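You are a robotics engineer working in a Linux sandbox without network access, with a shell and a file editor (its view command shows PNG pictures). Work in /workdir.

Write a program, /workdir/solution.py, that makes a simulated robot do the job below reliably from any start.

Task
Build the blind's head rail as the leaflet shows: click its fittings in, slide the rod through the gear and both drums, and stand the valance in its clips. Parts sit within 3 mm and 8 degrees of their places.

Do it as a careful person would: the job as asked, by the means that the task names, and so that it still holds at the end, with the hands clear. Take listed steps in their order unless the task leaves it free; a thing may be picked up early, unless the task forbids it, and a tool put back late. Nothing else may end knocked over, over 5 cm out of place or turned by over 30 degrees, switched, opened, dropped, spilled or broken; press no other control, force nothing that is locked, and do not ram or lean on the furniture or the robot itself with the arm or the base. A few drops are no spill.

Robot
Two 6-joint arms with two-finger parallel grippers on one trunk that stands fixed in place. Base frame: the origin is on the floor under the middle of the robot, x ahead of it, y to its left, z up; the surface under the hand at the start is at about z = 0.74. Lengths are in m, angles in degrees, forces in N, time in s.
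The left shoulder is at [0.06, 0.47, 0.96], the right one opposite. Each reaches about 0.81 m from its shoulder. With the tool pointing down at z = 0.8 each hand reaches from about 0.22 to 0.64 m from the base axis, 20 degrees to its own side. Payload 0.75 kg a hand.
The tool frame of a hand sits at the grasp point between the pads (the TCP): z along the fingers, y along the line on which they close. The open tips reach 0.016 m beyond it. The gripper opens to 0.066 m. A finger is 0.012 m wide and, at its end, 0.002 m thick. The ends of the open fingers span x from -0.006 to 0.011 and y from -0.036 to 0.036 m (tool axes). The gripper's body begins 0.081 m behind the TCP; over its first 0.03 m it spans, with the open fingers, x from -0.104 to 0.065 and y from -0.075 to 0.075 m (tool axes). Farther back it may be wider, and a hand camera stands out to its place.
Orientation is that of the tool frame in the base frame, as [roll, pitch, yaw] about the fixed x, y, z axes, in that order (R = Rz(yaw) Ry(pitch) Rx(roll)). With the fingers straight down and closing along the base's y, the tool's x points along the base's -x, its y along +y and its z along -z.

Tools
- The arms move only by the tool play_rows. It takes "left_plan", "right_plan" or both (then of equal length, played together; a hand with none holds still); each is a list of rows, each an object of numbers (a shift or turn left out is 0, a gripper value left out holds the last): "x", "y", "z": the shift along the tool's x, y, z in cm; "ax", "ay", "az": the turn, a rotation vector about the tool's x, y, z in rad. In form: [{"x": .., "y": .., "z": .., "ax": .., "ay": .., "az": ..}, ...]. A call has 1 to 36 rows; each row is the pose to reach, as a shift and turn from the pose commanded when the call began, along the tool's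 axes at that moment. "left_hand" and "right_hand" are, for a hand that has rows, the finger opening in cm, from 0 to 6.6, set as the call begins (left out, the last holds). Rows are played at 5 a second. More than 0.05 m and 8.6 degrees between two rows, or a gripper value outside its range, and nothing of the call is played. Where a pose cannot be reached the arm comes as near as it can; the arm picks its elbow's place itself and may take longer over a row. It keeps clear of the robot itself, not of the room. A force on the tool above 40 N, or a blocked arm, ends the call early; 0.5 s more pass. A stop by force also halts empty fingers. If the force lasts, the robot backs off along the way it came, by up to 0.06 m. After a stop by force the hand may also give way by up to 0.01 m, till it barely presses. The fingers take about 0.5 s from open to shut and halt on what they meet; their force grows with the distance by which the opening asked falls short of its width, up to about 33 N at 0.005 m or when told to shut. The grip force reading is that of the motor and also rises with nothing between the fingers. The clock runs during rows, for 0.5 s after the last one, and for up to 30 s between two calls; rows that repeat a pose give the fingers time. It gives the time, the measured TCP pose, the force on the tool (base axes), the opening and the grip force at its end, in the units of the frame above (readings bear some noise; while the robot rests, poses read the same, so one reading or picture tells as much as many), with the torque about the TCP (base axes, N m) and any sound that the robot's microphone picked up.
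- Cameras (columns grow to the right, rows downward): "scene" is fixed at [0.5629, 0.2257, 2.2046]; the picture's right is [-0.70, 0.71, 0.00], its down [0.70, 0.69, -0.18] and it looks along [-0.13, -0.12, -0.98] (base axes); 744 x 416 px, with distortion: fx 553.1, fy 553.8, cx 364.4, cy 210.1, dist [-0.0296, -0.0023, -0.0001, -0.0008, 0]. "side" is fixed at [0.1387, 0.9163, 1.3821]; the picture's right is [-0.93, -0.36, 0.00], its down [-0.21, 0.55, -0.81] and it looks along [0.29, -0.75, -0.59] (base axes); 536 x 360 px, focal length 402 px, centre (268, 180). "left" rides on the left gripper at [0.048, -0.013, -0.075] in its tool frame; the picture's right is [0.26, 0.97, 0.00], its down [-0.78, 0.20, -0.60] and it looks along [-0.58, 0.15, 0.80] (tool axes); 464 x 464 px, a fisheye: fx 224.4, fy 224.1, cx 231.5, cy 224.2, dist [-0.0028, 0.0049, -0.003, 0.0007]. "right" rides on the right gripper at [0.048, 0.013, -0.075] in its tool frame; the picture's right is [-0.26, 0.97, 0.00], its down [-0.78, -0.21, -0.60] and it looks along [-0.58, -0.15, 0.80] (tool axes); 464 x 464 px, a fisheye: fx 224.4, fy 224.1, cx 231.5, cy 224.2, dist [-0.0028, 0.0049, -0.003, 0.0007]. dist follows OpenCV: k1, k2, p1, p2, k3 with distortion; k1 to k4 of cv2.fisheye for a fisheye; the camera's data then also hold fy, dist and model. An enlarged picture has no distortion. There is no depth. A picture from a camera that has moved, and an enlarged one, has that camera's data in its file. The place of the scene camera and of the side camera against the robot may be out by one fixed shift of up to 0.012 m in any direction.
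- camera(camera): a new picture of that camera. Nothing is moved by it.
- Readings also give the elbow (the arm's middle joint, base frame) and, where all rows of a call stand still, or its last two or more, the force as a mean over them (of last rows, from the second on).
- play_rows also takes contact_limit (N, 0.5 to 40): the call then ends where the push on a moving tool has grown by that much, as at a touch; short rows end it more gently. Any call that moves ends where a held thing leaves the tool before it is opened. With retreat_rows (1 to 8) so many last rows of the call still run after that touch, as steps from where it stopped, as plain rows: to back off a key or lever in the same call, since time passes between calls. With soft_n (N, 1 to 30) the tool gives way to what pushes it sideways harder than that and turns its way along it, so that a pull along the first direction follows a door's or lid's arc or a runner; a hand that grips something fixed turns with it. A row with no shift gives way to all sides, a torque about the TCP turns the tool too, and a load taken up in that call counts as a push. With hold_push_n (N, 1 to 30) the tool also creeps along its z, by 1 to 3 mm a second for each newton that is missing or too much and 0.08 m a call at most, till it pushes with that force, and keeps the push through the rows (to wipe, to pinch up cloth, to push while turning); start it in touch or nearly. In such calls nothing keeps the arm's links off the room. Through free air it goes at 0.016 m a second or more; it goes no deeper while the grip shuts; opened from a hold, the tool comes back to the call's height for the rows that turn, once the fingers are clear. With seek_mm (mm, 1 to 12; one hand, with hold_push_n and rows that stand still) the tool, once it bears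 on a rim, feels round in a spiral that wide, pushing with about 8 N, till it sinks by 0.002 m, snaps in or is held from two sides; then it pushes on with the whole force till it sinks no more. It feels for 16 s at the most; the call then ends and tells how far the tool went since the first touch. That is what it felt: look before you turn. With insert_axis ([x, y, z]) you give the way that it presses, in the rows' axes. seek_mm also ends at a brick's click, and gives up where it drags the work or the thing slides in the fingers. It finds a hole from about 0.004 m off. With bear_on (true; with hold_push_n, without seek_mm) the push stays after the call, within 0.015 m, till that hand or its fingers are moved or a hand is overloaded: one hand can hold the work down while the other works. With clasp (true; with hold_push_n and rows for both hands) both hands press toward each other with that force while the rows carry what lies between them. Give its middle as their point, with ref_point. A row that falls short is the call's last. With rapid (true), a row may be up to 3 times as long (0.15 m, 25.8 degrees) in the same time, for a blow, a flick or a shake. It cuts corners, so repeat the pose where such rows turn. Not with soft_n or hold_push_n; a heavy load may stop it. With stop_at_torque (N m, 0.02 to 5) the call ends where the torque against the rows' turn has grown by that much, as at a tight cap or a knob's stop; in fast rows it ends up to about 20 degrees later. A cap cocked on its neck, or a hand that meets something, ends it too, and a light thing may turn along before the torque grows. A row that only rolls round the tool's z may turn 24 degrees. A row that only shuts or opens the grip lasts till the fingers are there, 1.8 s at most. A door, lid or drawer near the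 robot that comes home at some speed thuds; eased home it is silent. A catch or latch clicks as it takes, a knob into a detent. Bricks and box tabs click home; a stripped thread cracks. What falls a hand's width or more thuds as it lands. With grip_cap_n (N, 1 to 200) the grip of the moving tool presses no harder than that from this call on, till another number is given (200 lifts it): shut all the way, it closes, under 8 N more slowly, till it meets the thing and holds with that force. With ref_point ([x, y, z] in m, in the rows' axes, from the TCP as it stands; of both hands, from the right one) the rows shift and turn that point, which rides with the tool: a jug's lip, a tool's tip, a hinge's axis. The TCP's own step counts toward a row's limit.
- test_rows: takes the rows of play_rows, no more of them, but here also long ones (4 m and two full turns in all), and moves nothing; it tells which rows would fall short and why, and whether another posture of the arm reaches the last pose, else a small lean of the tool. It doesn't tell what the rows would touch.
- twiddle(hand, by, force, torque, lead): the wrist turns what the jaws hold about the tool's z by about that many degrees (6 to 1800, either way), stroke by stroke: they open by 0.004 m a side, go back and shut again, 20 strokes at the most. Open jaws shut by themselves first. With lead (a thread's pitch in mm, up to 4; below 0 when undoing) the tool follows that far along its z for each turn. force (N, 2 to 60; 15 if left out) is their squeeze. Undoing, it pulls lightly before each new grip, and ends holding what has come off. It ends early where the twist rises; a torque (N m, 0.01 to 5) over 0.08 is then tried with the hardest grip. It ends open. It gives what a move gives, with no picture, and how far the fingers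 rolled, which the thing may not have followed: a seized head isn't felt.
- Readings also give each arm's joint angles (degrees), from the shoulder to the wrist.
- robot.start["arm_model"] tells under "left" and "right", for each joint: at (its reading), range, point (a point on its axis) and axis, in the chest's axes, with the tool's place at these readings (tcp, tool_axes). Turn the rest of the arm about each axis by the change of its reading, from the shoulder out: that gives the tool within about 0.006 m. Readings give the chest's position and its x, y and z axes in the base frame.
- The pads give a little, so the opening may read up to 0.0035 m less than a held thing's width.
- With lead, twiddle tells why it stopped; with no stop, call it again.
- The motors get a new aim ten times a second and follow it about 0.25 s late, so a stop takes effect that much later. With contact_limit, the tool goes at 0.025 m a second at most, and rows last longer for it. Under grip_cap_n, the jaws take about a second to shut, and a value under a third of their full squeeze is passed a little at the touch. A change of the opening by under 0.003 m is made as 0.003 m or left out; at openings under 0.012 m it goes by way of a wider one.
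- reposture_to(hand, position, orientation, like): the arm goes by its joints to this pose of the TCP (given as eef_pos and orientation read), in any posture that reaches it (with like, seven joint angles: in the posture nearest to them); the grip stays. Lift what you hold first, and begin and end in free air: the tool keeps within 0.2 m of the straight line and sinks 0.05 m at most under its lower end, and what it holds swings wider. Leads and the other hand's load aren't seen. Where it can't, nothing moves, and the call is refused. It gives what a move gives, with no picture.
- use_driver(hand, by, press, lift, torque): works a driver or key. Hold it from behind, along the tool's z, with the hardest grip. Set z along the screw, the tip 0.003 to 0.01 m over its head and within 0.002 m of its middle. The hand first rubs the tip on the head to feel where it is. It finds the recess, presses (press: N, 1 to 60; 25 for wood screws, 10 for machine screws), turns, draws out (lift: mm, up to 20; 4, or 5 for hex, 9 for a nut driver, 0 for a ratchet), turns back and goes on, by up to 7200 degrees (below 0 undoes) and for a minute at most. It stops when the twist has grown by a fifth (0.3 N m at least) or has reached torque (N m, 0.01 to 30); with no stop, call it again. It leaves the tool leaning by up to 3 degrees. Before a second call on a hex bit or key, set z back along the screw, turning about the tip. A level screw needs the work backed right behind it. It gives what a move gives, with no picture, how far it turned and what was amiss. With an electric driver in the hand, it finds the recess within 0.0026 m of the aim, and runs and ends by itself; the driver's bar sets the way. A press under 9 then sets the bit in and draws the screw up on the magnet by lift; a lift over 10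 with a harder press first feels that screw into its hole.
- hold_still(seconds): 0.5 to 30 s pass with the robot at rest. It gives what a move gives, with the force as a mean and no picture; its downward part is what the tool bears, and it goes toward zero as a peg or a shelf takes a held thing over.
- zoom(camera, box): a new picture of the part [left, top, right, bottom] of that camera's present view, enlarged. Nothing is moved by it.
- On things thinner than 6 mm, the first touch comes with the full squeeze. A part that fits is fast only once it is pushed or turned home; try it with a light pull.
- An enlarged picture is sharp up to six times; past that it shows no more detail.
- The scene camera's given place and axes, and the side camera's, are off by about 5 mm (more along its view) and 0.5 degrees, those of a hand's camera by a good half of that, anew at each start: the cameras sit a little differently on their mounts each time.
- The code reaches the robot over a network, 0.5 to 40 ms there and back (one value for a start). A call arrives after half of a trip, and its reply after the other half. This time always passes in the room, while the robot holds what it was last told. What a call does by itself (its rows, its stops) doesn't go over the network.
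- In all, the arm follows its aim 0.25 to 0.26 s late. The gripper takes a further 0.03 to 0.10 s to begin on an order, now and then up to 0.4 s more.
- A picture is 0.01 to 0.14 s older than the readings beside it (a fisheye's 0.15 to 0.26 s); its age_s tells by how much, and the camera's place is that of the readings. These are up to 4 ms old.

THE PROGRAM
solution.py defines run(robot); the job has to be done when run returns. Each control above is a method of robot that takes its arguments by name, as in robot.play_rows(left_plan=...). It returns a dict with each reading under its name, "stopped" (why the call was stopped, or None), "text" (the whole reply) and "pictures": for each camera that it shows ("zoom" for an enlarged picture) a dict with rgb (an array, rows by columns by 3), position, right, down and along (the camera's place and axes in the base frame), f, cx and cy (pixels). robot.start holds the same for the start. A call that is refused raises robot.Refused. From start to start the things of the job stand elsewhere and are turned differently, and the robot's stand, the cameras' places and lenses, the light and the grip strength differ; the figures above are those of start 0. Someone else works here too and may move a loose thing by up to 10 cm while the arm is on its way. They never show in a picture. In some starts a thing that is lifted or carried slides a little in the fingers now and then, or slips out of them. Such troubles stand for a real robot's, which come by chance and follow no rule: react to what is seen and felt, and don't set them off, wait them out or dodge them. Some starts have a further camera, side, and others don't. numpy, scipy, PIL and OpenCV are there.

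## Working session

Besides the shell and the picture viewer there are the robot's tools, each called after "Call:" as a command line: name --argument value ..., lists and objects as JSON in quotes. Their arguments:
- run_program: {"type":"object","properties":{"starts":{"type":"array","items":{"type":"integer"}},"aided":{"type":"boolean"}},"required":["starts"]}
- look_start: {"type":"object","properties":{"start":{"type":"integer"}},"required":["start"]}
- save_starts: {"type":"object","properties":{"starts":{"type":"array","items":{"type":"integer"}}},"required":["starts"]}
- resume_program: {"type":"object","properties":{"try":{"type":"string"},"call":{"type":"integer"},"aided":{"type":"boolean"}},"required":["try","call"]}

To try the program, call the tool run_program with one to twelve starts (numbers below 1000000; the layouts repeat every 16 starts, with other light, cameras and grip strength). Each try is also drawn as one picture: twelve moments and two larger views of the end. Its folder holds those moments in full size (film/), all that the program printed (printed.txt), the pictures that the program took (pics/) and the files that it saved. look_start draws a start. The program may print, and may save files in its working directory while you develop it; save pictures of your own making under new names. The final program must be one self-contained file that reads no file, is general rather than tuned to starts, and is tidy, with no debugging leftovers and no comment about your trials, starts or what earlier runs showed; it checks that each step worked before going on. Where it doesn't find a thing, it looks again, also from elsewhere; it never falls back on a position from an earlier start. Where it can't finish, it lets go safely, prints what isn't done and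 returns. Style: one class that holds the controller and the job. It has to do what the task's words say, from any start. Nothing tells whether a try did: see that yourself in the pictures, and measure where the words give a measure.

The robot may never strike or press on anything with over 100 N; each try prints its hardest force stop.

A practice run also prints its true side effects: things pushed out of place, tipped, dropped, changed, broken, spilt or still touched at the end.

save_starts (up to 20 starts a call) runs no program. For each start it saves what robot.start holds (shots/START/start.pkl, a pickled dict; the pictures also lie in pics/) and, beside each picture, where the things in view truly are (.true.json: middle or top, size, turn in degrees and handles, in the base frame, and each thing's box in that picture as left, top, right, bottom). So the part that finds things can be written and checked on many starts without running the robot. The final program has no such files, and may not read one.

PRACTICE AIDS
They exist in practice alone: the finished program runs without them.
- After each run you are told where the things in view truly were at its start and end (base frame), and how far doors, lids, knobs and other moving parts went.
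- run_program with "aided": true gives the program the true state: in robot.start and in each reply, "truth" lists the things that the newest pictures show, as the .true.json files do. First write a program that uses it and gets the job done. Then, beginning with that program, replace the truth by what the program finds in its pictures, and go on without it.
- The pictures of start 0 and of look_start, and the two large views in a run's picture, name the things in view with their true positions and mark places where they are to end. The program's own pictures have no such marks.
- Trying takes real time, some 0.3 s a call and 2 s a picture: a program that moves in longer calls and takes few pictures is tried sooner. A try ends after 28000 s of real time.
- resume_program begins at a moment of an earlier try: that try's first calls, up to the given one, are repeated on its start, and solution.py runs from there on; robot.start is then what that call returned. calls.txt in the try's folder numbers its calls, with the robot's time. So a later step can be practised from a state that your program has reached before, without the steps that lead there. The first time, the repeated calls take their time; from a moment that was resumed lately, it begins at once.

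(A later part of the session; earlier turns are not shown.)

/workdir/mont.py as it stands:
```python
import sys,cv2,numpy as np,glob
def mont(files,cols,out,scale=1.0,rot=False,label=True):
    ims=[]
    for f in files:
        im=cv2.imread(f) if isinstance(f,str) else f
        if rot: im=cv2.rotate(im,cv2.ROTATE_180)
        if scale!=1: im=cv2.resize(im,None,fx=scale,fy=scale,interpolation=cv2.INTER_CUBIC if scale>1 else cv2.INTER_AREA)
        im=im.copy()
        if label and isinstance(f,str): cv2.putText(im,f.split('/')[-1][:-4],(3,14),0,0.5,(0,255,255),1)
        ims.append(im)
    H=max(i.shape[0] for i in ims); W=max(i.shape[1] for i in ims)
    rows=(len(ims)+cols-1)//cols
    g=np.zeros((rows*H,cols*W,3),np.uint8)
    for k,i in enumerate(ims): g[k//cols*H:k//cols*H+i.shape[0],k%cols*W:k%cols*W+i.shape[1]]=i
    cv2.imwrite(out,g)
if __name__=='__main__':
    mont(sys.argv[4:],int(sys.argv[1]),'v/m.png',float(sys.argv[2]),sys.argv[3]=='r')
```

Call:
run_program --starts '[73,75,76,77,78,80,82,83]' --aided true

```text
start 73: the program ran to its end; ended at 604 s after 298 calls; force stops 0; side effects: none; picture: runs/031_start73/film.png
truly, at the start (base frame, m): head rail middle [0.42, 0.11, 0.761], turned -90.0 degrees; ladder drum middle [0.217, 0.189, 0.753], turned -3.0 degrees; ladder drum middle [0.347, 0.081, 0.753], turned 128.0 degrees; tilt rod middle [0.497, 0.158, 0.759], turned -89.0 degrees; valance middle [0.54, 0.158, 0.772], turned -89.0 degrees; tilt gear middle [0.276, 0.386, 0.753], turned 0.0 degrees; cord lock middle [0.302, -0.23, 0.756], turned -47.0 degrees; drum cradle middle [0.389, 0.41, 0.757], turned 128.0 degrees; drum cover middle [0.31, -0.02, 0.75], turned 84.0 degrees; end plate middle [0.456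, -0.314, 0.745], turned 157.0 degrees; drum cradle middle [0.572, 0.424, 0.757], turned -93.0 degrees; drum cover middle [0.438, -0.202, 0.75], turned -175.0 degrees; end plate middle [0.499, -0.135, 0.745], turned 8.0 degrees; valance clip middle [0.316, 0.28, 0.752], turned -15.0 degrees; valance clip middle [0.217, -0.025, 0.748], turned 172.0 degrees; valance clip middle [0.332, -0.113, 0.748], turned -150.0 degrees
truly, at the end (base frame, m): head rail middle [0.423, 0.11, 0.761], turned -89.0 degrees; ladder drum middle [0.217, 0.189, 0.753], turned -3.0 degrees; ladder drum middle [0.347, 0.081, 0.753], turned 128.0 degrees; tilt rod middle [0.496, 0.158, 0.759], turned -89.0 degrees; valance middle [0.388, 0.108, 0.772], turned -89.0 degrees; tilt gear middle [0.276, 0.386, 0.753], turned 0.0 degrees; cord lock middle [0.302, -0.23, 0.756], turned -47.0 degrees; drum cradle middle [0.389, 0.41, 0.757], turned 128.0 degrees; drum cover middle [0.31, -0.02, 0.75], turned 84.0 degrees; end plate middle [0.456, -0.314, 0.745], turned 157.0 degrees; drum cradle middle [0.572, 0.424, 0.757], turned -93.0 degrees; drum cover middle [0.438, -0.202, 0.75], turned -175.0 degrees; end plate middle [0.499, -0.135, 0.745], turned 8.0 degrees; valance clip middle [0.392, -0.028, 0.763], turned -89.0 degrees; valance clip middle [0.391, 0.11, 0.763], turned -89.0 degrees; valance clip middle [0.389, 0.248, 0.763], turned -89.0 degrees
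While fitting the valance: the valance is not in its place.
While fitting the valance: the valance is not in its place.

start 75: the program ran to its end; ended at 555 s after 256 calls; force stops 0; side effects: none; picture: runs/031_start75/film.png
truly, at the start (base frame, m): head rail middle [0.52, 0.06, 0.761], turned -90.0 degrees; ladder drum middle [0.44, 0.339, 0.753], turned 110.0 degrees; ladder drum middle [0.446, 0.086, 0.753], turned 101.0 degrees; tilt rod middle [0.593, 0.115, 0.759], turned -90.0 degrees; valance middle [0.636, 0.115, 0.772], turned -90.0 degrees; tilt gear middle [0.496, 0.436, 0.753], turned -78.0 degrees; cord lock middle [0.464, -0.285, 0.756], turned 4.0 degrees; drum cradle middle [0.376, 0.33, 0.757], turned 99.0 degrees; drum cover middle [0.321, -0.085, 0.75], turned 2.0 degrees; end plate middle [0.304, 0.097, 0.745], turned 103.0 degrees; drum cradle middle [0.405, 0.557, 0.757], turned -79.0 degrees; drum cover middle [0.416, -0.109, 0.75], turned 84.0 degrees; end plate middle [0.389, -0.261, 0.745], turned -139.0 degrees; valance clip middle [0.389, -0.162, 0.748], turned -96.0 degrees; valance clip middle [0.451, 0.255, 0.748], turned 149.0 degrees; valance clip middle [0.309, 0.03, 0.748], turned -144.0 degrees
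truly, at the end (base frame, m): head rail middle [0.524, 0.041, 0.761], turned -91.0 degrees; ladder drum middle [0.44, 0.339, 0.753], turned 110.0 degrees; ladder drum middle [0.446, 0.086, 0.753], turned 101.0 degrees; tilt rod middle [0.595, 0.115, 0.759], turned -90.0 degrees; valance middle [0.489, 0.041, 0.772], turned -91.0 degrees; tilt gear middle [0.496, 0.436, 0.753], turned -78.0 degrees; cord lock middle [0.464, -0.285, 0.756], turned 4.0 degrees; drum cradle middle [0.376, 0.33, 0.757], turned 99.0 degrees; drum cover middle [0.321, -0.085, 0.75], turned 2.0 degrees; end plate middle [0.304, 0.097, 0.745], turned 103.0 degrees; drum cradle middle [0.405, 0.557, 0.757], turned -79.0 degrees; drum cover middle [0.416, -0.109, 0.75], turned 84.0 degrees; end plate middle [0.389, -0.261, 0.745], turned -139.0 degrees; valance clip middle [0.493, 0.179, 0.763], turned -90.0 degrees; valance clip middle [0.49, -0.097, 0.763], turned -90.0 degrees; valance clip middle [0.492, 0.041, 0.763], turned -90.0 degrees
While fitting the valance: the valance is not in its place.

start 76: the program ran to its end; ended at 650 s after 325 calls; force stops 0; side effects: none; picture: runs/031_start76/film.png
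truly, at the start (base frame, m): head rail middle [0.47, 0.16, 0.761], turned -90.0 degrees; ladder drum middle [0.265, 0.219, 0.753], turned 76.0 degrees; ladder drum middle [0.343, 0.387, 0.757], turned 104.0 degrees; tilt rod middle [0.554, 0.206, 0.759], turned -80.0 degrees; valance middle [0.597, 0.214, 0.772], turned -80.0 degrees; tilt gear middle [0.374, 0.496, 0.753], turned 97.0 degrees; cord lock middle [0.303, 0.018, 0.756], turned -82.0 degrees; drum cradle middle [0.442, 0.577, 0.757], turned 76.0 degrees; drum cover middle [0.38, -0.04, 0.75], turned 94.0 degrees; end plate middle [0.554, -0.086, 0.745], turned -126.0 degrees; drum cradle middle [0.458, 0.491, 0.757], turned 120.0 degrees; drum cover middle [0.521, -0.165, 0.75], turned -74.0 degrees; end plate middle [0.39, -0.142, 0.745], turned -131.0 degrees; valance clip middle [0.469, 0.423, 0.748], turned -113.0 degrees; valance clip middle [0.379, 0.075, 0.748], turned -107.0 degrees; valance clip middle [0.302, -0.152, 0.748], turned -74.0 degrees
truly, at the end (base frame, m): head rail middle [0.462, 0.152, 0.761], turned -89.0 degrees; ladder drum middle [0.265, 0.219, 0.753], turned 76.0 degrees; ladder drum middle [0.343, 0.387, 0.757], turned 104.0 degrees; tilt rod middle [0.552, 0.206, 0.759], turned -80.0 degrees; valance middle [0.427, 0.146, 0.772], turned -89.0 degrees; tilt gear middle [0.374, 0.496, 0.753], turned 97.0 degrees; cord lock middle [0.303, 0.018, 0.756], turned -82.0 degrees; drum cradle middle [0.442, 0.577, 0.757], turned 76.0 degrees; drum cover middle [0.38, -0.04, 0.75], turned 94.0 degrees; end plate middle [0.554, -0.086, 0.745], turned -126.0 degrees; drum cradle middle [0.602, 0.533, 0.76], turned 113.0 degrees; drum cover middle [0.521, -0.165, 0.75],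 turned -74.0 degrees; end plate middle [0.39, -0.142, 0.745], turned -131.0 degrees; valance clip middle [0.428, 0.29, 0.763], turned -89.0 degrees; valance clip middle [0.43, 0.152, 0.763], turned -90.0 degrees; valance clip middle [0.432, 0.014, 0.763], turned -88.0 degrees
While fitting the left valance clip: the valance clip is not where it was.
While fitting the left valance clip: the fingers missed the valance clip.
While fitting the middle valance clip: the fingers missed the valance clip.
While fitting the valance: the valance is not in its place.

start 77: the program ran to its end; ended at 456 s after 221 calls; force stops 0; side effects: none; picture: runs/031_start77/film.png
truly, at the start (base frame, m): head rail middle [0.481, 0.202, 0.761], turned -90.0 degrees; ladder drum middle [0.48, 0.46, 0.753], turned 168.0 degrees; ladder drum middle [0.358, -0.089, 0.753], turned -74.0 degrees; tilt rod middle [0.549, 0.157, 0.759], turned -91.0 degrees; valance middle [0.592, 0.156, 0.772], turned -91.0 degrees; tilt gear middle [0.373, 0.591, 0.753], turned -147.0 degrees; cord lock middle [0.468, -0.114, 0.756], turned 127.0 degrees; drum cradle middle [0.368, 0.45, 0.757], turned -37.0 degrees; drum cover middle [0.412, -0.218, 0.75], turned -33.0 degrees; end plate middle [0.294, -0.161, 0.745], turned 156.0 degrees; drum cradle middle [0.554, 0.439, 0.757], turned -94.0 degrees; drum cover middle [0.258, 0.321, 0.75], turned -9.0 degrees; end plate middle [0.266, -0.01, 0.745], turned -99.0 degrees; valance clip middle [0.416, 0.32, 0.748], turned -155.0 degrees; valance clip middle [0.374, 0.152, 0.752], turned -4.0 degrees; valance clip middle [0.338, 0.013, 0.748], turned -51.0 degrees
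truly, at the end (base frame, m): head rail middle [0.483, 0.203, 0.761], turned -89.0 degrees; ladder drum middle [0.48, 0.46, 0.753], turned 168.0 degrees; ladder drum middle [0.358, -0.089, 0.753], turned -74.0 degrees; tilt rod middle [0.546, 0.157, 0.759], turned -91.0 degrees; valance middle [0.448, 0.205, 0.772], turned -89.0 degrees; tilt gear middle [0.373, 0.591, 0.753], turned -147.0 degrees; cord lock middle [0.468, -0.114, 0.756], turned 127.0 degrees; drum cradle middle [0.368, 0.45, 0.757], turned -37.0 degrees; drum cover middle [0.412, -0.218, 0.75], turned -33.0 degrees; end plate middle [0.294, -0.161, 0.745], turned 156.0 degrees; drum cradle middle [0.554, 0.439, 0.757], turned -94.0 degrees; drum cover middle [0.258, 0.321, 0.75], turned -9.0 degrees; end plate middle [0.266, -0.01, 0.745], turned -99.0 degrees; valance clip middle [0.45, 0.341, 0.763], turned -89.0 degrees; valance clip middle [0.452, 0.065, 0.763], turned -88.0 degrees; valance clip middle [0.451, 0.203, 0.763], turned -89.0 degrees
While fitting the valance: the valance is not in its place.

start 78: the program ran to its end; ended at 332 s after 198 calls; force stops 0; side effects: hr clip1 is still touched; picture: runs/031_start78/film.png
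truly, at the start (base frame, m): head rail middle [0.42, 0.11, 0.761], turned -90.0 degrees; ladder drum middle [0.516, 0.386, 0.753], turned 114.0 degrees; ladder drum middle [0.215, 0.399, 0.753], turned -115.0 degrees; tilt rod middle [0.501, 0.128, 0.759], turned -96.0 degrees; valance middle [0.544, 0.123, 0.772], turned -96.0 degrees; tilt gear middle [0.297, 0.513, 0.753], turned 85.0 degrees; cord lock middle [0.583, -0.172, 0.756], turned -78.0 degrees; drum cradle middle [0.285, 0.424, 0.757], turned -67.0 degrees; drum cover middle [0.436, -0.269, 0.75], turned -78.0 degrees; end plate middle [0.505, -0.324, 0.745], turned -153.0 degrees; drum cradle middle [0.391, 0.378, 0.757], turned 19.0 degrees; drum cover middle [0.293, -0.307, 0.75], turned -166.0 degrees; end plate middle [0.283, -0.199, 0.745], turned -172.0 degrees; valance clip middle [0.214, 0.3, 0.748], turned -133.0 degrees; valance clip middle [0.359, 0.089, 0.748], turned -64.0 degrees; valance clip middle [0.31, -0.136, 0.748], turned 65.0 degrees
truly, at the end (base frame, m): head rail middle [0.415, 0.114, 0.761], turned -90.0 degrees; ladder drum middle [0.516, 0.386, 0.753], turned 114.0 degrees; ladder drum middle [0.215, 0.399, 0.753], turned -115.0 degrees; tilt rod middle [0.501, 0.128, 0.759], turned -96.0 degrees; valance middle [0.544, 0.123, 0.772], turned -96.0 degrees; tilt gear middle [0.297, 0.513, 0.753], turned 85.0 degrees; cord lock middle [0.583, -0.172, 0.756], turned -78.0 degrees; drum cradle middle [0.285, 0.424, 0.757], turned -67.0 degrees; drum cover middle [0.436, -0.269, 0.75], turned -78.0 degrees; end plate middle [0.505, -0.324, 0.745], turned -153.0 degrees; drum cradle middle [0.391, 0.378, 0.757], turned 19.0 degrees; drum cover middle [0.293, -0.307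, 0.75], turned -166.0 degrees; end plate middle [0.283, -0.199, 0.745], turned -172.0 degrees; valance clip middle [0.214, 0.3, 0.748], turned -133.0 degrees; valance clip middle [0.359, 0.089, 0.823], turned -30.0 degrees; valance clip middle [0.31, -0.136, 0.748], turned 65.0 degrees
While fitting the left valance clip: the valance clip does not go in.
While fitting the left valance clip: the left arm was stopped: out of reach.
While fitting the left valance clip: the left arm was stopped: out of reach.
While fitting the left valance clip: the left arm was stopped: out of reach.
While fitting the left valance clip: the left arm was stopped: out of reach.
While fitting the left valance clip: the left arm was stopped: out of reach.
While fitting the left valance clip: the left arm was stopped: out of reach.
While fitting the left valance clip: the left arm was stopped: out of reach.
While fitting the left valance clip: the left arm was stopped: out of reach.
While fitting the left valance clip: the left arm was stopped: out of reach.
While fitting the left valance clip: the left arm was stopped: out of reach.
While fitting the left valance clip: the left arm was stopped: out of reach.

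start 80: the program ran to its end; ended at 705 s after 339 calls; force stops 0; side effects: none; picture: runs/031_start80/film.png
truly, at the start (base frame, m): head rail middle [0.52, 0.11, 0.761], turned -90.0 degrees; ladder drum middle [0.374, -0.014, 0.753], turned 166.0 degrees; ladder drum middle [0.318, 0.22, 0.753], turned -87.0 degrees; tilt rod middle [0.59, 0.122, 0.759], turned -87.0 degrees; valance middle [0.633, 0.124, 0.772], turned -87.0 degrees; tilt gear middle [0.423, 0.43, 0.753], turned -68.0 degrees; cord lock middle [0.546, -0.302, 0.756], turned -121.0 degrees; drum cradle middle [0.508, 0.479, 0.757], turned 2.0 degrees; drum cover middle [0.388, -0.107, 0.75], turned -49.0 degrees; end plate middle [0.493, -0.199, 0.745], turned 130.0 degrees; drum cradle middle [0.412, 0.539, 0.757], turned -33.0 degrees; drum cover middle [0.406, -0.225, 0.75], turned 82.0 degrees; end plate middle [0.307, -0.063, 0.745], turned 61.0 degrees; valance clip middle [0.43, 0.279, 0.751], turned 1.0 degrees; valance clip middle [0.448, 0.006, 0.748], turned -170.0 degrees; valance clip middle [0.315, 0.088, 0.748], turned -75.0 degrees
truly, at the end (base frame, m): head rail middle [0.513, 0.082, 0.761], turned -90.0 degrees; ladder drum middle [0.374, -0.014, 0.753], turned 166.0 degrees; ladder drum middle [0.318, 0.22, 0.753], turned -87.0 degrees; tilt rod middle [0.588, 0.122, 0.759], turned -87.0 degrees; valance middle [0.477, 0.083, 0.772], turned -90.0 degrees; tilt gear middle [0.423, 0.43, 0.753], turned -68.0 degrees; cord lock middle [0.546, -0.302, 0.756], turned -121.0 degrees; drum cradle middle [0.508, 0.479, 0.757], turned 2.0 degrees; drum cover middle [0.388, -0.107, 0.75], turned -49.0 degrees; end plate middle [0.493, -0.199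, 0.745], turned 130.0 degrees; drum cradle middle [0.412, 0.539, 0.757], turned -33.0 degrees; drum cover middle [0.406, -0.225, 0.75], turned 82.0 degrees; end plate middle [0.307, -0.063, 0.745], turned 61.0 degrees; valance clip middle [0.48, 0.082, 0.763], turned -89.0 degrees; valance clip middle [0.48, -0.056, 0.763], turned -89.0 degrees; valance clip middle [0.481, 0.22, 0.763], turned -90.0 degrees
While fitting the left valance clip: the valance clip is not where it was.

start 82: the program ran to its end; ended at 770 s after 430 calls; force stops 0; side effects: none; picture: runs/031_start82/film.png
truly, at the start (base frame, m): head rail middle [0.518, 0.245, 0.761], turned -90.0 degrees; ladder drum middle [0.308, 0.348, 0.753], turned 124.0 degrees; ladder drum middle [0.301, 0.587, 0.753], turned 116.0 degrees; tilt rod middle [0.595, 0.229, 0.759], turned -89.0 degrees; valance middle [0.638, 0.23, 0.772], turned -89.0 degrees; tilt gear middle [0.659, 0.51, 0.753], turned 76.0 degrees; cord lock middle [0.466, -0.087, 0.756], turned -53.0 degrees; drum cradle middle [0.441, 0.692, 0.757], turned 148.0 degrees; drum cover middle [0.322, -0.144, 0.75], turned 132.0 degrees; end plate middle [0.642, -0.085, 0.745], turned 7.0 degrees; drum cradle middle [0.352, 0.687, 0.757], turned -159.0 degrees; drum cover middle [0.328, 0.029, 0.75], turned 22.0 degrees; end plate middle [0.358, 0.128, 0.745], turned 96.0 degrees; valance clip middle [0.329, 0.221, 0.748], turned 20.0 degrees; valance clip middle [0.423, 0.567, 0.748], turned -25.0 degrees; valance clip middle [0.448, 0.326, 0.751], turned -21.0 degrees
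truly, at the end (base frame, m): head rail middle [0.52, 0.244, 0.761], turned -90.0 degrees; ladder drum middle [0.308, 0.348, 0.753], turned 124.0 degrees; ladder drum middle [0.301, 0.587, 0.753], turned 116.0 degrees; tilt rod middle [0.594, 0.229, 0.759], turned -89.0 degrees; valance middle [0.665, 0.233, 0.757], turned -88.0 degrees; tilt gear middle [0.659, 0.51, 0.753], turned 76.0 degrees; cord lock middle [0.466, -0.087, 0.756], turned -53.0 degrees; drum cradle middle [0.441, 0.692, 0.757], turned 148.0 degrees; drum cover middle [0.322, -0.144, 0.75], turned 132.0 degrees; end plate middle [0.642, -0.085, 0.745], turned 7.0 degrees; drum cradle middle [0.352, 0.687, 0.757], turned -159.0 degrees; drum cover middle [0.328, 0.029, 0.75], turned 22.0 degrees; end plate middle [0.358, 0.128, 0.745], turned 96.0 degrees; valance clip middle [0.488, 0.244, 0.763], turned -91.0 degrees; valance clip middle [0.488, 0.382, 0.763], turned -90.0 degrees; valance clip middle [0.488, 0.106, 0.763], turned -90.0 degrees
While fitting the valance: the left arm was stopped: stopped in row 9 (left hand): the held thing left the tool; the commanded pose is now the measured one.
While fitting the valance: the fingers missed the valance.
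While fitting the valance: the fingers missed the valance.
While fitting the valance: the valance is not where it was.
While fitting the valance: the fingers missed the valance.
While fitting the valance: the valance is not where it was.
While fitting the valance: the fingers missed the valance.
While fitting the valance: the fingers missed the valance.
While fitting the valance: the valance is not where it was.
While fitting the valance: the fingers missed the valance.
While fitting the valance: the fingers missed the valance.
While fitting the valance: the fingers missed the valance.

start 83: the program ran to its end; ended at 479 s after 215 calls; force stops 0; side effects: none; picture: runs/031_start83/film.png
truly, at the start (base frame, m): head rail middle [0.42, 0.06, 0.761], turned -90.0 degrees; ladder drum middle [0.214, 0.336, 0.753], turned 1.0 degrees; ladder drum middle [0.228, 0.199, 0.753], turned -100.0 degrees; tilt rod middle [0.478, 0.06, 0.759], turned -90.0 degrees; valance middle [0.521, 0.061, 0.772], turned -90.0 degrees; tilt gear middle [0.523, 0.439, 0.753], turned -3.0 degrees; cord lock middle [0.328, -0.071, 0.756], turned -21.0 degrees; drum cradle middle [0.404, 0.565, 0.757], turned 120.0 degrees; drum cover middle [0.407, -0.23, 0.75], turned -102.0 degrees; end plate middle [0.583, -0.171, 0.745], turned 156.0 degrees; drum cradle middle [0.282, 0.356, 0.757], turned -151.0 degrees; drum cover middle [0.208, -0.12, 0.75], turned 170.0 degrees; end plate middle [0.263, -0.229, 0.745], turned -150.0 degrees; valance clip middle [0.245, 0.057, 0.753], turned -163.0 degrees; valance clip middle [0.33, -0.148, 0.748], turned 40.0 degrees; valance clip middle [0.348, 0.158, 0.748], turned -57.0 degrees
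truly, at the end (base frame, m): head rail middle [0.422, 0.062, 0.761], turned -90.0 degrees; ladder drum middle [0.214, 0.336, 0.753], turned 1.0 degrees; ladder drum middle [0.228, 0.199, 0.753], turned -100.0 degrees; tilt rod middle [0.477, 0.06, 0.759], turned -90.0 degrees; valance middle [0.387, 0.071, 0.772], turned -90.0 degrees; tilt gear middle [0.523, 0.439, 0.753], turned -3.0 degrees; cord lock middle [0.328, -0.071, 0.756], turned -21.0 degrees; drum cradle middle [0.404, 0.565, 0.757], turned 120.0 degrees; drum cover middle [0.407, -0.23, 0.75], turned -102.0 degrees; end plate middle [0.583, -0.171, 0.745], turned 156.0 degrees; drum cradle middle [0.282, 0.356, 0.757], turned -151.0 degrees; drum cover middle [0.208, -0.12, 0.75], turned 170.0 degrees; end plate middle [0.263, -0.229, 0.745], turned -150.0 degrees; valance clip middle [0.39, -0.076, 0.763], turned -89.0 degrees; valance clip middle [0.39, 0.062, 0.763], turned -88.0 degrees; valance clip middle [0.39, 0.2, 0.763], turned -90.0 degrees
While fitting the right valance clip: the fingers missed the valance clip.
```

```bash
cd /workdir; for s in 73 75 76 77 80 83; do echo == $s; awk '/CHECKPOINT s13/{p=1} p' runs/031_start$s/log.txt | grep -B1 "END\|TRUTH\|INJ\|in hand\|SHIFT\|PICK" | grep -v "^--\|fingers\|CHECK\|sink\|lost"| cut -c8-170; done
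```

```text
== 73
c192   look39 vala95[ 2.4 -0.  -0.3] rest69[ 2.4 -0.2 -0.4] rail80 crad78
c192 END True [-0.1 -0.  -0.  -0.  -0.  -0. ] sd [1.  0.3 0.3]
c193 TRUTH end [-48. 120.  11.] belief [-47.4 121.2   6. ]
c193 PICK vala left w6 o22 tw0 legs1 cost0.4 [534.8 158.2 771.8] z [ 0.1 -1.3 -9.9]
c201   look41 vala78[-0.6  0.  -0.7]
c201   in hand [ 0.1  0.1  1.  -0.5 -0.1  0.1]
c212   seated True [ -9.  -35.4   5.7] [-0.   0.   0.1]
c212 INJECTED -9
c214   look46 vala85[ 1.  -3.8  1.4] rail56[ 1.  -0.1  1.6] boar63 crad65
c214 END True [ 3.6  0.  -0.2  0.1 -0.1  0. ] sd [1.5 0.2 0.5]
c215 TRUTH end [ -8. -35.  11.] belief [  3.6 -35.4   5.5]
c227 PICK vala left w6 o22 tw0 legs1 cost0.4 [378.6 107.6 771.7] z [ -0.  -0. -10.]
c239   look48 vala63[-0.2 -0.  -0.1]
c239   in hand [ 1.3 -0.2  1.9  0.3 -0.1  0.3]
c255   look53 vala89[-0.6 10.5  0.7] rail57[-0.5  0.5  0.7] boar62 crad65
c255 END True [-10.   -0.1  -0.    0.   -0.1   0. ] sd [1.1 0.2 0.5]
c256 TRUTH end [-10. -35.  11.] belief [-10.  -35.2   5.6]
c268 PICK vala left w6 o22 tw0 legs1 cost0.4 [379.8 120.8 771.8] z [  0.  -0. -10.]
c277   look55 vala67[-0.1 -0.1 -0.1]
c277   in hand [ 1.3 -0.1  0.9  0.3 -0.   0.5]
c296   look60 vala87[-0.2 -1.1  0.9] rail63[-0.4  0.3  0.9] boar62 crad66
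c296 END True [ 1.4  0.1 -0.   0.  -0.   0. ] sd [1.  0.2 0.5]
c297 TRUTH end [  1.4 -35.   11. ] belief [  1.4 -33.8   5.6]
== 75
c193   look43 vala88[-0.9  0.7  0.3] rail72[-1.1  0.6  0.6] rest62 rod57
c193 END True [-0.1 -0.  -0.  -0.  -0.  -0. ] sd [0.7 0.3 0.2]
c194 TRUTH end [-74. 118.  11.] belief [-73.6 119.1   5.5]
c194 PICK vala left w7 o23 tw8 legs1 cost5.2 [632.9 109.8 772.2] z [ 1.3 -5.  -8.6]
c202   look45 vala93[ 1.  -0.1 -0. ]
c202   in hand [ 1.8  0.2 -3.4  6.4  0.5  4.1]
c214   seated True [  4.  -34.2   5.9] [-2.7 -0.  -0.1]
c214 INJECTED 4
c216   look50 vala86[ 2.8 -4.5  0.7] boar66[0.8 0.4 0.4] rail50 rest50
c216 END True [ 5.2  1.6 -0.1  2.3 -0.1  0.1] sd [0.9 0.3 0.5]
c217 TRUTH end [  4.6 -35.9  11. ] belief [  5.2 -32.6   5.8]
c229 PICK vala left w6 o22 tw0 legs1 cost0.7 [482.9  32.5 771.8] z [-0.1 -2.6 -9.7]
c237   look52 vala86[ 0.3 -0.1  0.4]
c237   in hand [ 0.3 -0.1 -1.4  0.3  0.6  0.1]
c239   look53 rail48[-0.2 -0.5 -0.1] vala91[ 0.   0.  -0.2] rest58 boar70 rod52
c241   SHIFT rail  [ 3.6  0.  -0.  -0.   0.  -0. ]
c254   look57 vala83[ 1.4 -1.1  0.6] boar66[1.3 0.3 0.3] rail61 rest48
c254 END True [ 1.6  0.3 -0.2  0.1 -0.1 -0. ] sd [0.9 0.2 0.5]
c255 TRUTH end [  0.6 -35.   11. ] belief [  1.6 -35.2   5.7]
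== 76
c251   look58 vala95[ 0.6  0.2 -0.5] rail74[ 0.8 -0.3 -0.5] rest66 rod61
c251 END True [-0.4 -0.   0.  -0.   0.   0. ] sd [1.  0.3 0.2]
c252 TRUTH end [-58.6 138.   11. ] belief [-59.8 137.8   5.5]
c252 PICK vala left w6 o22 tw0 legs1 cost0.5 [596.9 215.5 771.9] z [ 0.3 -1.3 -9.9]
c263   look60 vala89[-0.2 -0.  -0.1]
c263   in hand [ 0.3  0.1  0.1 -0.1 -0.3  0.2]
c280   seated True [  9.  -35.5   5.7] [-0.3  0.   0.1]
c280 INJECTED 9
c282   look65 vala86[-0.4 -4.8  0.1] rail62[-0.5  0.2  0.3] boar52 crad2
c282 END True [ 5.   0.1 -0.2  0.2 -0.1 -0. ] sd [1.4 0.2 0.5]
c283 TRUTH end [ 10.4 -35.2  11. ] belief [  5.  -35.4   5.5]
c296 PICK vala left w6 o22 tw0 legs1 cost0.4 [425.9 148.8 771.7] z [ -0.  -0. -10.]
c307   look67 vala76[ 0.1 -0.  -0.1]
c307   in hand [-0.2  0.   2.   0.   0.1  0.2]
c323   look72 vala90[-0.3 -0.1  0.7] rail61[-0.3  0.6  0.7] boar53 crad2
c323 END True [ 0.6 -0.  -0.   0.  -0.  -0.1] sd [1.4 0.2 0.5]
c324 TRUTH end [  5.4 -35.1  11. ] belief [  0.6 -34.9   5.5]
== 77
c153   look35 vala93[ 0.7 -0.8 -0.5] rail73[ 0.8 -0.4 -0.2] rest73 crad76
c153 END True [ 0.5 -0.  -0.  -0.  -0.  -0. ] sd [0.8 0.3 0.2]
c154 TRUTH end [ 47. 108.  11.] belief [ 48.  108.6   5.7]
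c154 PICK vala left w6 o22 tw0 legs1 cost0.8 [587.6 154.  772. ] z [ 0.1 -2.6 -9.7]
c164   look37 vala84[-0.4 -0.  -0.3]
c164   in hand [ 1.4  0.  -1.9 -0.5  0.1  0.1]
c175   seated True [  9.  -35.8   5.8] [-0.1  0.   0.1]
c175 INJECTED 9
c177   look42 vala88[ 0.1 -7.4 -0.2] rail62[ 0.   0.1 -0.1] crad67 rest64
c177 END True [ 7.5 -0.  -0.1  0.1 -0.1  0. ] sd [0.9 0.3 0.5]
c178 TRUTH end [  7. -36.  11.] belief [  7.5 -35.8   5.7]
c191 PICK vala left w6 o22 tw0 legs1 cost0.4 [435.1 192.7 771.8] z [ -0.  -0. -10.]
c203   look44 vala62[0. 0. 0.]
c203   in hand [-0.2  0.1 -2.3  0.2 -0.   0.2]
c219   look49 vala86[-0.7 -0.8 -0.7] rail59[-0.7  1.  -0.7] crad67 rest67
c219 END True [ 1.8 -0.1 -0.   0.  -0.   0. ] sd [1.8 0.3 0.5]
c220 TRUTH end [ -2.6 -35.   11. ] belief [  1.8 -35.3   5.5]
== 80
c314   look61 vala89[ 1.9 -0.6 -1.2] rail75[ 2.3 -0.2 -1.6] rest74 rod49
c314 END True [ 0.4 -0.1  0.   0.  -0.  -0. ] sd [0.7 0.3 0.2]
c315 TRUTH end [-42. 121.  11.] belief [-42.3 122.2   5.5]
c315 PICK vala left w6 o22 tw0 legs1 cost2.2 [627.3 118.7 771.8] z [ 0.3 -5.  -8.7]
c322   look63 vala85[ 0.5 -0.  -0.6]
c322   in hand [-0.8  0.   1.5  0.5  0.1  0.2]
c337   look68 vala91[-1.   1.1  0.4] boar58[-1.2  0.3  0.7] rail53 rest47
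c337 END True [-0.5 -0.1 -0.1  0.1 -0.   0. ] sd [1.  0.3 0.5]
c338 TRUTH end [ -1. -36.  11.] belief [ -0.5 -35.4   5.7]
== 83
c191   look40 vala91[-0.8  0.1 -0.4] rail71[-0.6  0.5 -0. ] rest64 rod61
c191 END True [ 0.2 -0.   0.  -0.   0.   0. ] sd [1.  0.3 0.2]
c192 TRUTH end [ 1. 99. 11.] belief [ 0.9 99.7  5.8]
c192 PICK vala left w6 o22 tw0 legs1 cost0.6 [522.6  61.4 772. ] z [ 0.1 -2.6 -9.7]
c199   look42 vala86[-0.   0.1 -0.5]
c199   in hand [-0.9  0.   0.9 -0.  -0.5 -0. ]
c211   seated True [ -9.  -35.9   5.8] [-0.4  0.  -0. ]
c211 INJECTED -9
c213   look47 vala82[ 0.4 -0.3  0.6] boar53[0.4 0.  0.8] rail48 crad67
c213 END True [ 0.5  0.  -0.2  0.2 -0.1  0. ] sd [1.6 0.3 0.5]
c214 TRUTH end [ -9. -35.  11.] belief [  0.5 -35.9   5.6]
```

```bash
cd /workdir; python3 - <<'E'
import cv2
from mont import mont
ims=[]
for s,n in ((73,46),(76,65),(77,49),(83,47),(75,50),(73,53)):
    im=cv2.resize(cv2.imread(f'runs/031_start{s}/ov/{n:03d}.jpg'),(620,620),interpolation=cv2.INTER_AREA); cv2.putText(im,f'{s} {n}',(3,14),0,0.5,(0,255,255),1); ims.append(im)
mont(ims,3,'v/m.png')
E
```

```text
(no output)
```

View /workdir/v/m.png

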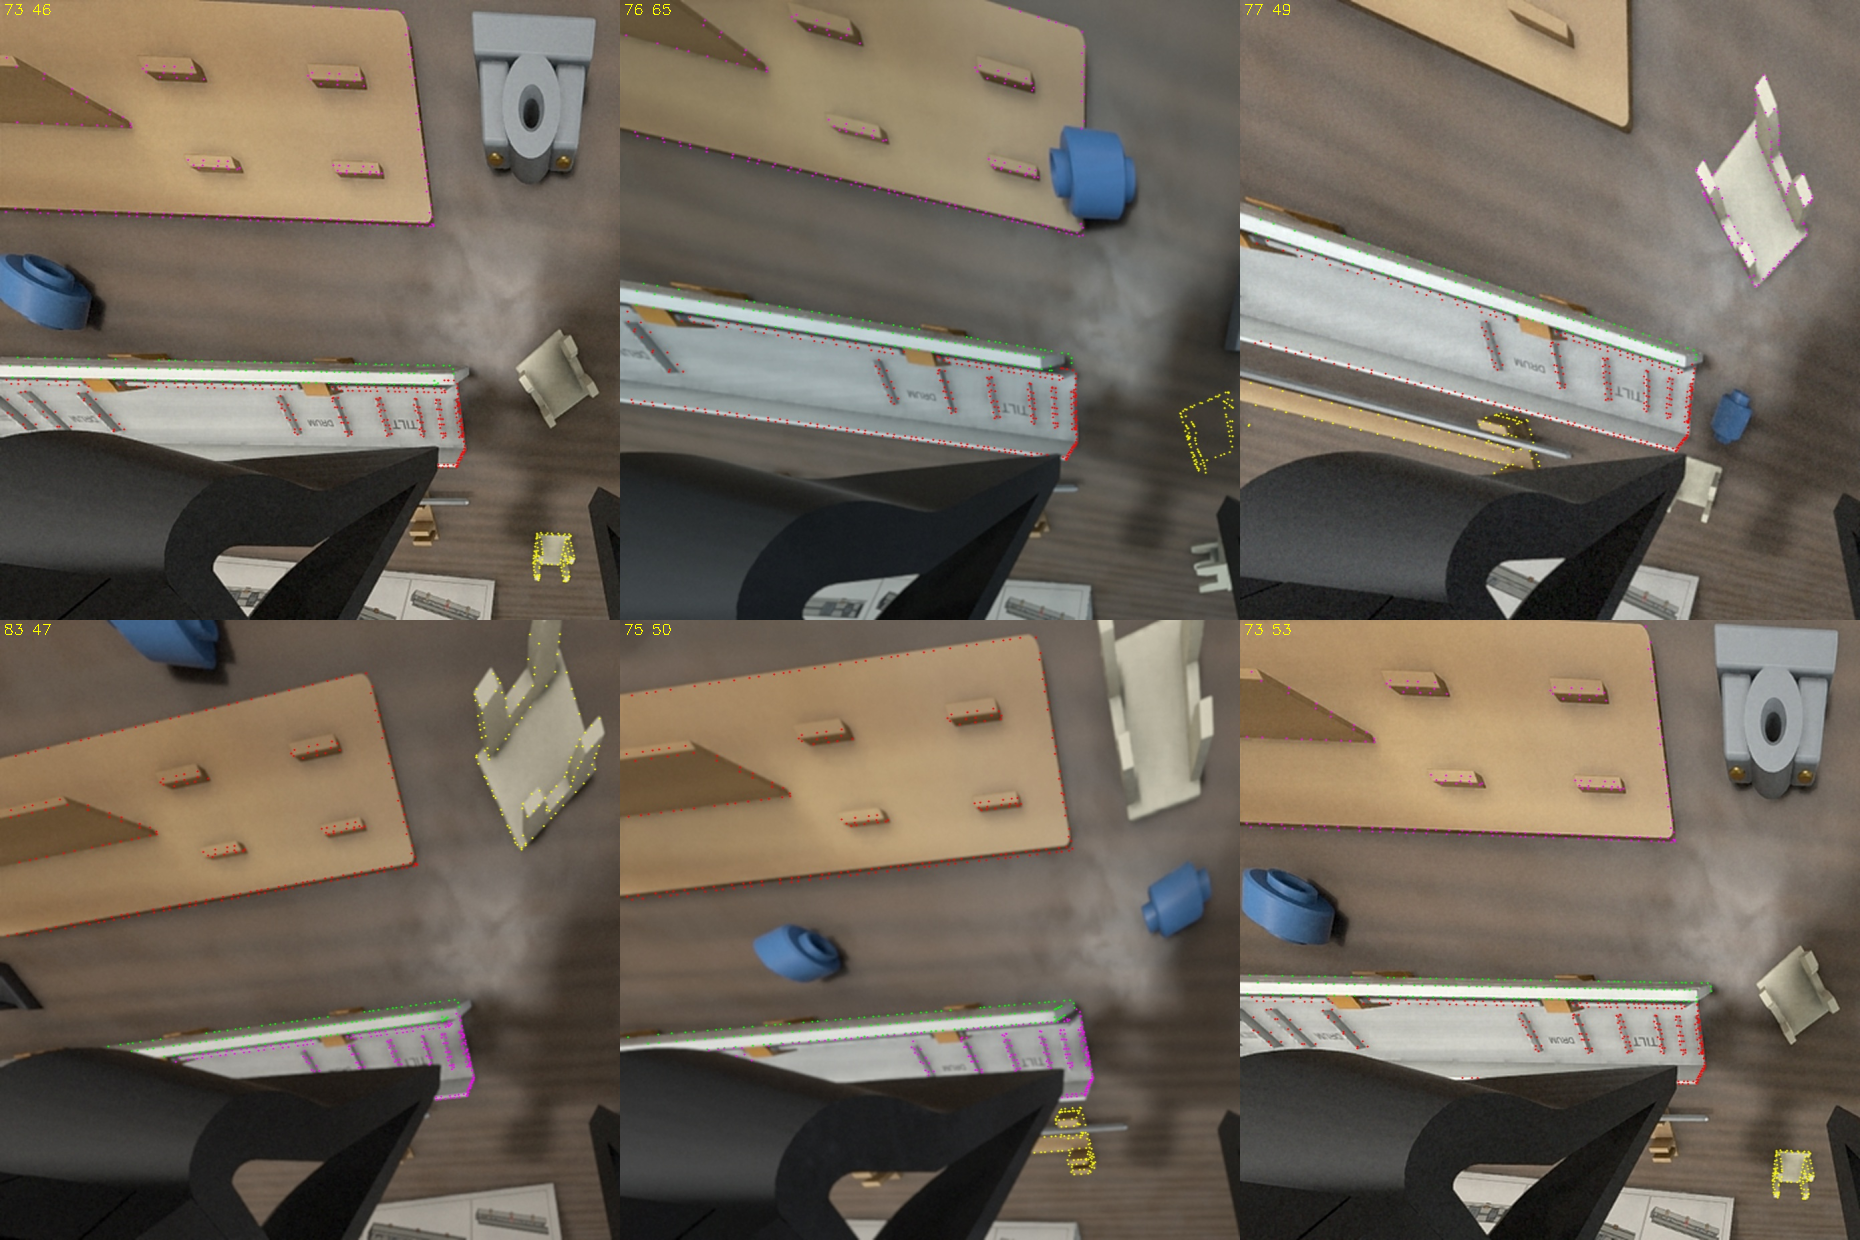

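```bash
cd /workdir; awk '/CHECKPOINT prep/{p=1} p' runs/031_start78/log.txt | cut -c1-170 | head -75; grep "out of reach" runs/031_start78/calls.log | cut -c1-250 | head -3
```

```text
 106.7 c39 CHECKPOINT prep rail [419.1 112.  740. ]
 106.7 c39 PICK clip left w9 o25 tw0 legs1 cost2.8 [358.6  90.7 747.9] z [ 3.6  1.4 -9.2]
 131.4 c44   look11 clip73[-0.3  0.5  0.2] rail71[-0.1  0.2  0.3] boar53 rod64
 138.9 c49   sink 4 [ 0.4  0.6 17.1] -> [ 0.4  0.4  0.4  0.4 -0.3  0.2] 0.48
 140.2 c50   fingers 0.0 -> 8.5
 143.1 c52   look12 clip82[0.6 0.1 0.8]
 143.1 c52   in hand [-0.   0.1  0.4  0.   1.   0. ]
 143.1 c52 INSERT clip on rail release24 z [-0.   9.3 -3.7]
 153.1 c55   look13 rail67[ 0.5 -0.3 -0.2] clip68[ 0.   0.  -0.1] crad43 boar80 crad45
 155.3 c57   look14 clip76[-0.1  0.1  0. ] rail56[ 0.2  1.  -0.2] boar65 crad50 crad42
 161.0 c61   sink 4 [ 0.7 -0.2 12. ] -> [ 1.3 -0.6  2.2 -0.7 -0.3 -0.1] 0.61
 161.0 c61   offset [ 0.7 -0.7 34.2] [ 0.3 -0.7 -0.1]
 162.7 c63   look15 clip71[-0.  0. -0.] rail54[-0.   0.3  0.3] crad56
 169.0 c67   sink 4 [-0.7 -0.  18.5] -> [-0.1  0.3  3.5  0.8 -0.4  0.1] 0.81
 169.0 c67   offset [-0.5  0.   2.4] [0.4 0.8 0.1]
 170.9 c68   bear 22 [ 0.   0.2 -0.2 -0.  -0.4  0.2]
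 173.7 c70   bear 30 [ 0.3  0.2 -0.8 -0.2 -0.6  0.2]
 176.6 c72   bear 36 [-0.6  0.7 -2.1 -0.  -0.6  0.4]
 179.2 c75   look16 clip65[-0.   1.2  0.2] rail46[-0.2  1.2  0.5] crad53
 185.0 c79   sink 4 [-0.2 -0.4 15.7] -> [-0.9  0.3  1.1  0.7 -0.6 -0. ] 0.86
 185.0 c79   offset [-0.4 -0.8  0. ] [ 0.6  0.7 -0. ]
 186.9 c80   bear 22 [ 0.1  0.2 -0.2 -0.1 -0.2  0.2]
 189.7 c82   bear 30 [ 0.   0.4 -0.3 -0.1 -0.4  0.2]
 192.6 c84   bear 36 [ 0.2  0.4 -0.4 -0.  -0.6  0.2]
 195.2 c87   look17 clip68[-0.  -0.4 -0. ] rail53[-0.4  0.5 -0. ] crad52
 201.0 c91   sink 4 [-0.6  0.5 16.7] -> [ 0.2  0.6  1.3 -0.  -0.2  0. ] 1.0
 201.0 c91   offset [0.6 0.3 0.3] [ 0.2 -0.   0. ]
 202.9 c92   bear 22 [ 0.1 -0.  -0.7 -0.2 -0.4  0.2]
 205.7 c94   bear 30 [ 0.   0.3 -0.4 -0.1 -0.5  0.3]
 208.6 c96   bear 36 [ 0.   0.3 -1.  -0.2 -0.8  0.5]
 211.2 c99   look18 clip67[-0.1  0.2  0.4] rail53[0.3 0.4 0.1] crad53
 217.0 c103   sink 4 [-1.2 -0.2 17.6] -> [-1.4  1.6  2.2  0.7 -0.7 -0.1] 1.0
 217.0 c103   offset [-2.9 -1.2  1.2] [ 0.7  0.7 -0.1]
 219.0 c104   bear 22 [ 0.   0.2 -0.3 -0.  -0.4  0.2]
 221.8 c106   bear 30 [-0.1  0.3 -0.3 -0.1 -0.8  0.3]
 224.6 c108   bear 36 [-0.3  0.4 -1.4 -0.2 -0.5  0.5]
 227.3 c111   look19 clip64[0.1 1.4 0.5] rail49[-1.5  0.6 -0.2] crad50
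 230.8 c113   sink 2 [-1.6  0.4 16.2] -> [-0.5  1.3  1.2  0.7 -0.2 -0. ] 1.0
 230.8 c113   offset [-1.4  0.7  0.2] [ 0.2  0.7 -0. ]
 232.7 c114   bear 22 [ 0.   0.3 -0.3 -0.1 -0.4  0.2]
 235.6 c116   bear 30 [ 0.2  0.4 -0.4 -0.  -0.7  0.3]
 238.4 c118   bear 36 [-0.3  0.5 -0.8 -0.4 -1.1  0.5]
 241.0 c121   look20 clip66[-0.   5.3  1.3] rail52[-0.7  0.9 -0.2] boar44 crad47 crad49
 247.1 c125   sink 4 [-0.7  2.  18.7] -> [-0.9  1.6  3.   0.3  0.1  0.1] 1.0
 247.1 c125   offset [-1.6 -2.1  2. ] [-0.1  0.3  0.1]
 249.0 c126   bear 22 [ 0.3  0.2 -0.3 -0.3 -0.6  0.2]
 251.8 c128   bear 30 [ 0.2  0.2 -0.5 -0.1 -0.5  0.1]
 254.7 c130   bear 36 [-0.1  0.7 -2.4 -0.  -0.4  0.4]
 255.6 c131 TROUBLE the valance clip does not go in
 259.8 c133 PUT clip [376.9 101.7 747.9]
 268.7 c136   look21 clip76[-2.3 -1.  -7.6] rail68[-2.3  0.8  0.1] boar48 rod62
 269.9 c137 OUT OF REACH
 270.7 c138 TROUBLE the valance clip does not go in
 273.8 c140 PUT clip [376.9 101.7 747.9]
 275.7 c142   look22 clip76[-0.1 -0.   0. ] rail67[ 1.8 -0.4  2.3] rest43 rod63
 276.8 c143 OUT OF REACH
 277.5 c144 TROUBLE the valance clip does not go in
 280.1 c146 PUT clip [376.9 101.7 747.9]
 281.8 c148   look23 clip77[-0.  0. -0.] rail71[-1.2  1.  -1.5] rest47 rod69
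 282.8 c149 OUT OF REACH
 283.6 c150 TROUBLE the valance clip does not go in
 286.2 c152 PUT clip [376.9 101.7 747.9]
 287.9 c154   look24 clip77[-0.  0. -0.] rail69[-0.3 -0.3 -0.4] rest43 rod68
 288.9 c155 OUT OF REACH
 289.6 c156 TROUBLE the valance clip does not go in
 292.3 c158 PUT clip [376.9 101.7 747.9]
 294.0 c160   look25 clip76[-0.  0. -0.] rail70[-0.1  0.2 -0.1] rest41 rod67
 294.9 c161 OUT OF REACH
 295.6 c162 TROUBLE the valance clip does not go in
 298.3 c164 PUT clip [376.9 101.7 747.9]
 300.0 c166   look26 clip75[-0.  0.  0.] rail68[-0.2  0.2 -0.2] rest41 rod68
 300.9 c167 OUT OF REACH
 301.6 c168 TROUBLE the valance clip does not go in
 304.2 c170 PUT clip [376.9 101.7 747.9]
 305.9 c172   look27 clip77[-0.  0. -0.] rail71[0.  0.1 0. ] rest44 rod69
left hand out of reach, approached as far as the arm can: row 2 (row 2: the arm would meet the robot's body; short by 0.006 m and 1.0 degrees)
left hand out of reach, approached as far as the arm can: row 1 (row 1: the arm would meet the robot's body; short by 0.018 m and 1.0 degrees)
left hand out of reach, approached as far as the arm can: row 1 (row 1: the arm would meet the robot's body; short by 0.016 m and 1.0 degrees)
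```

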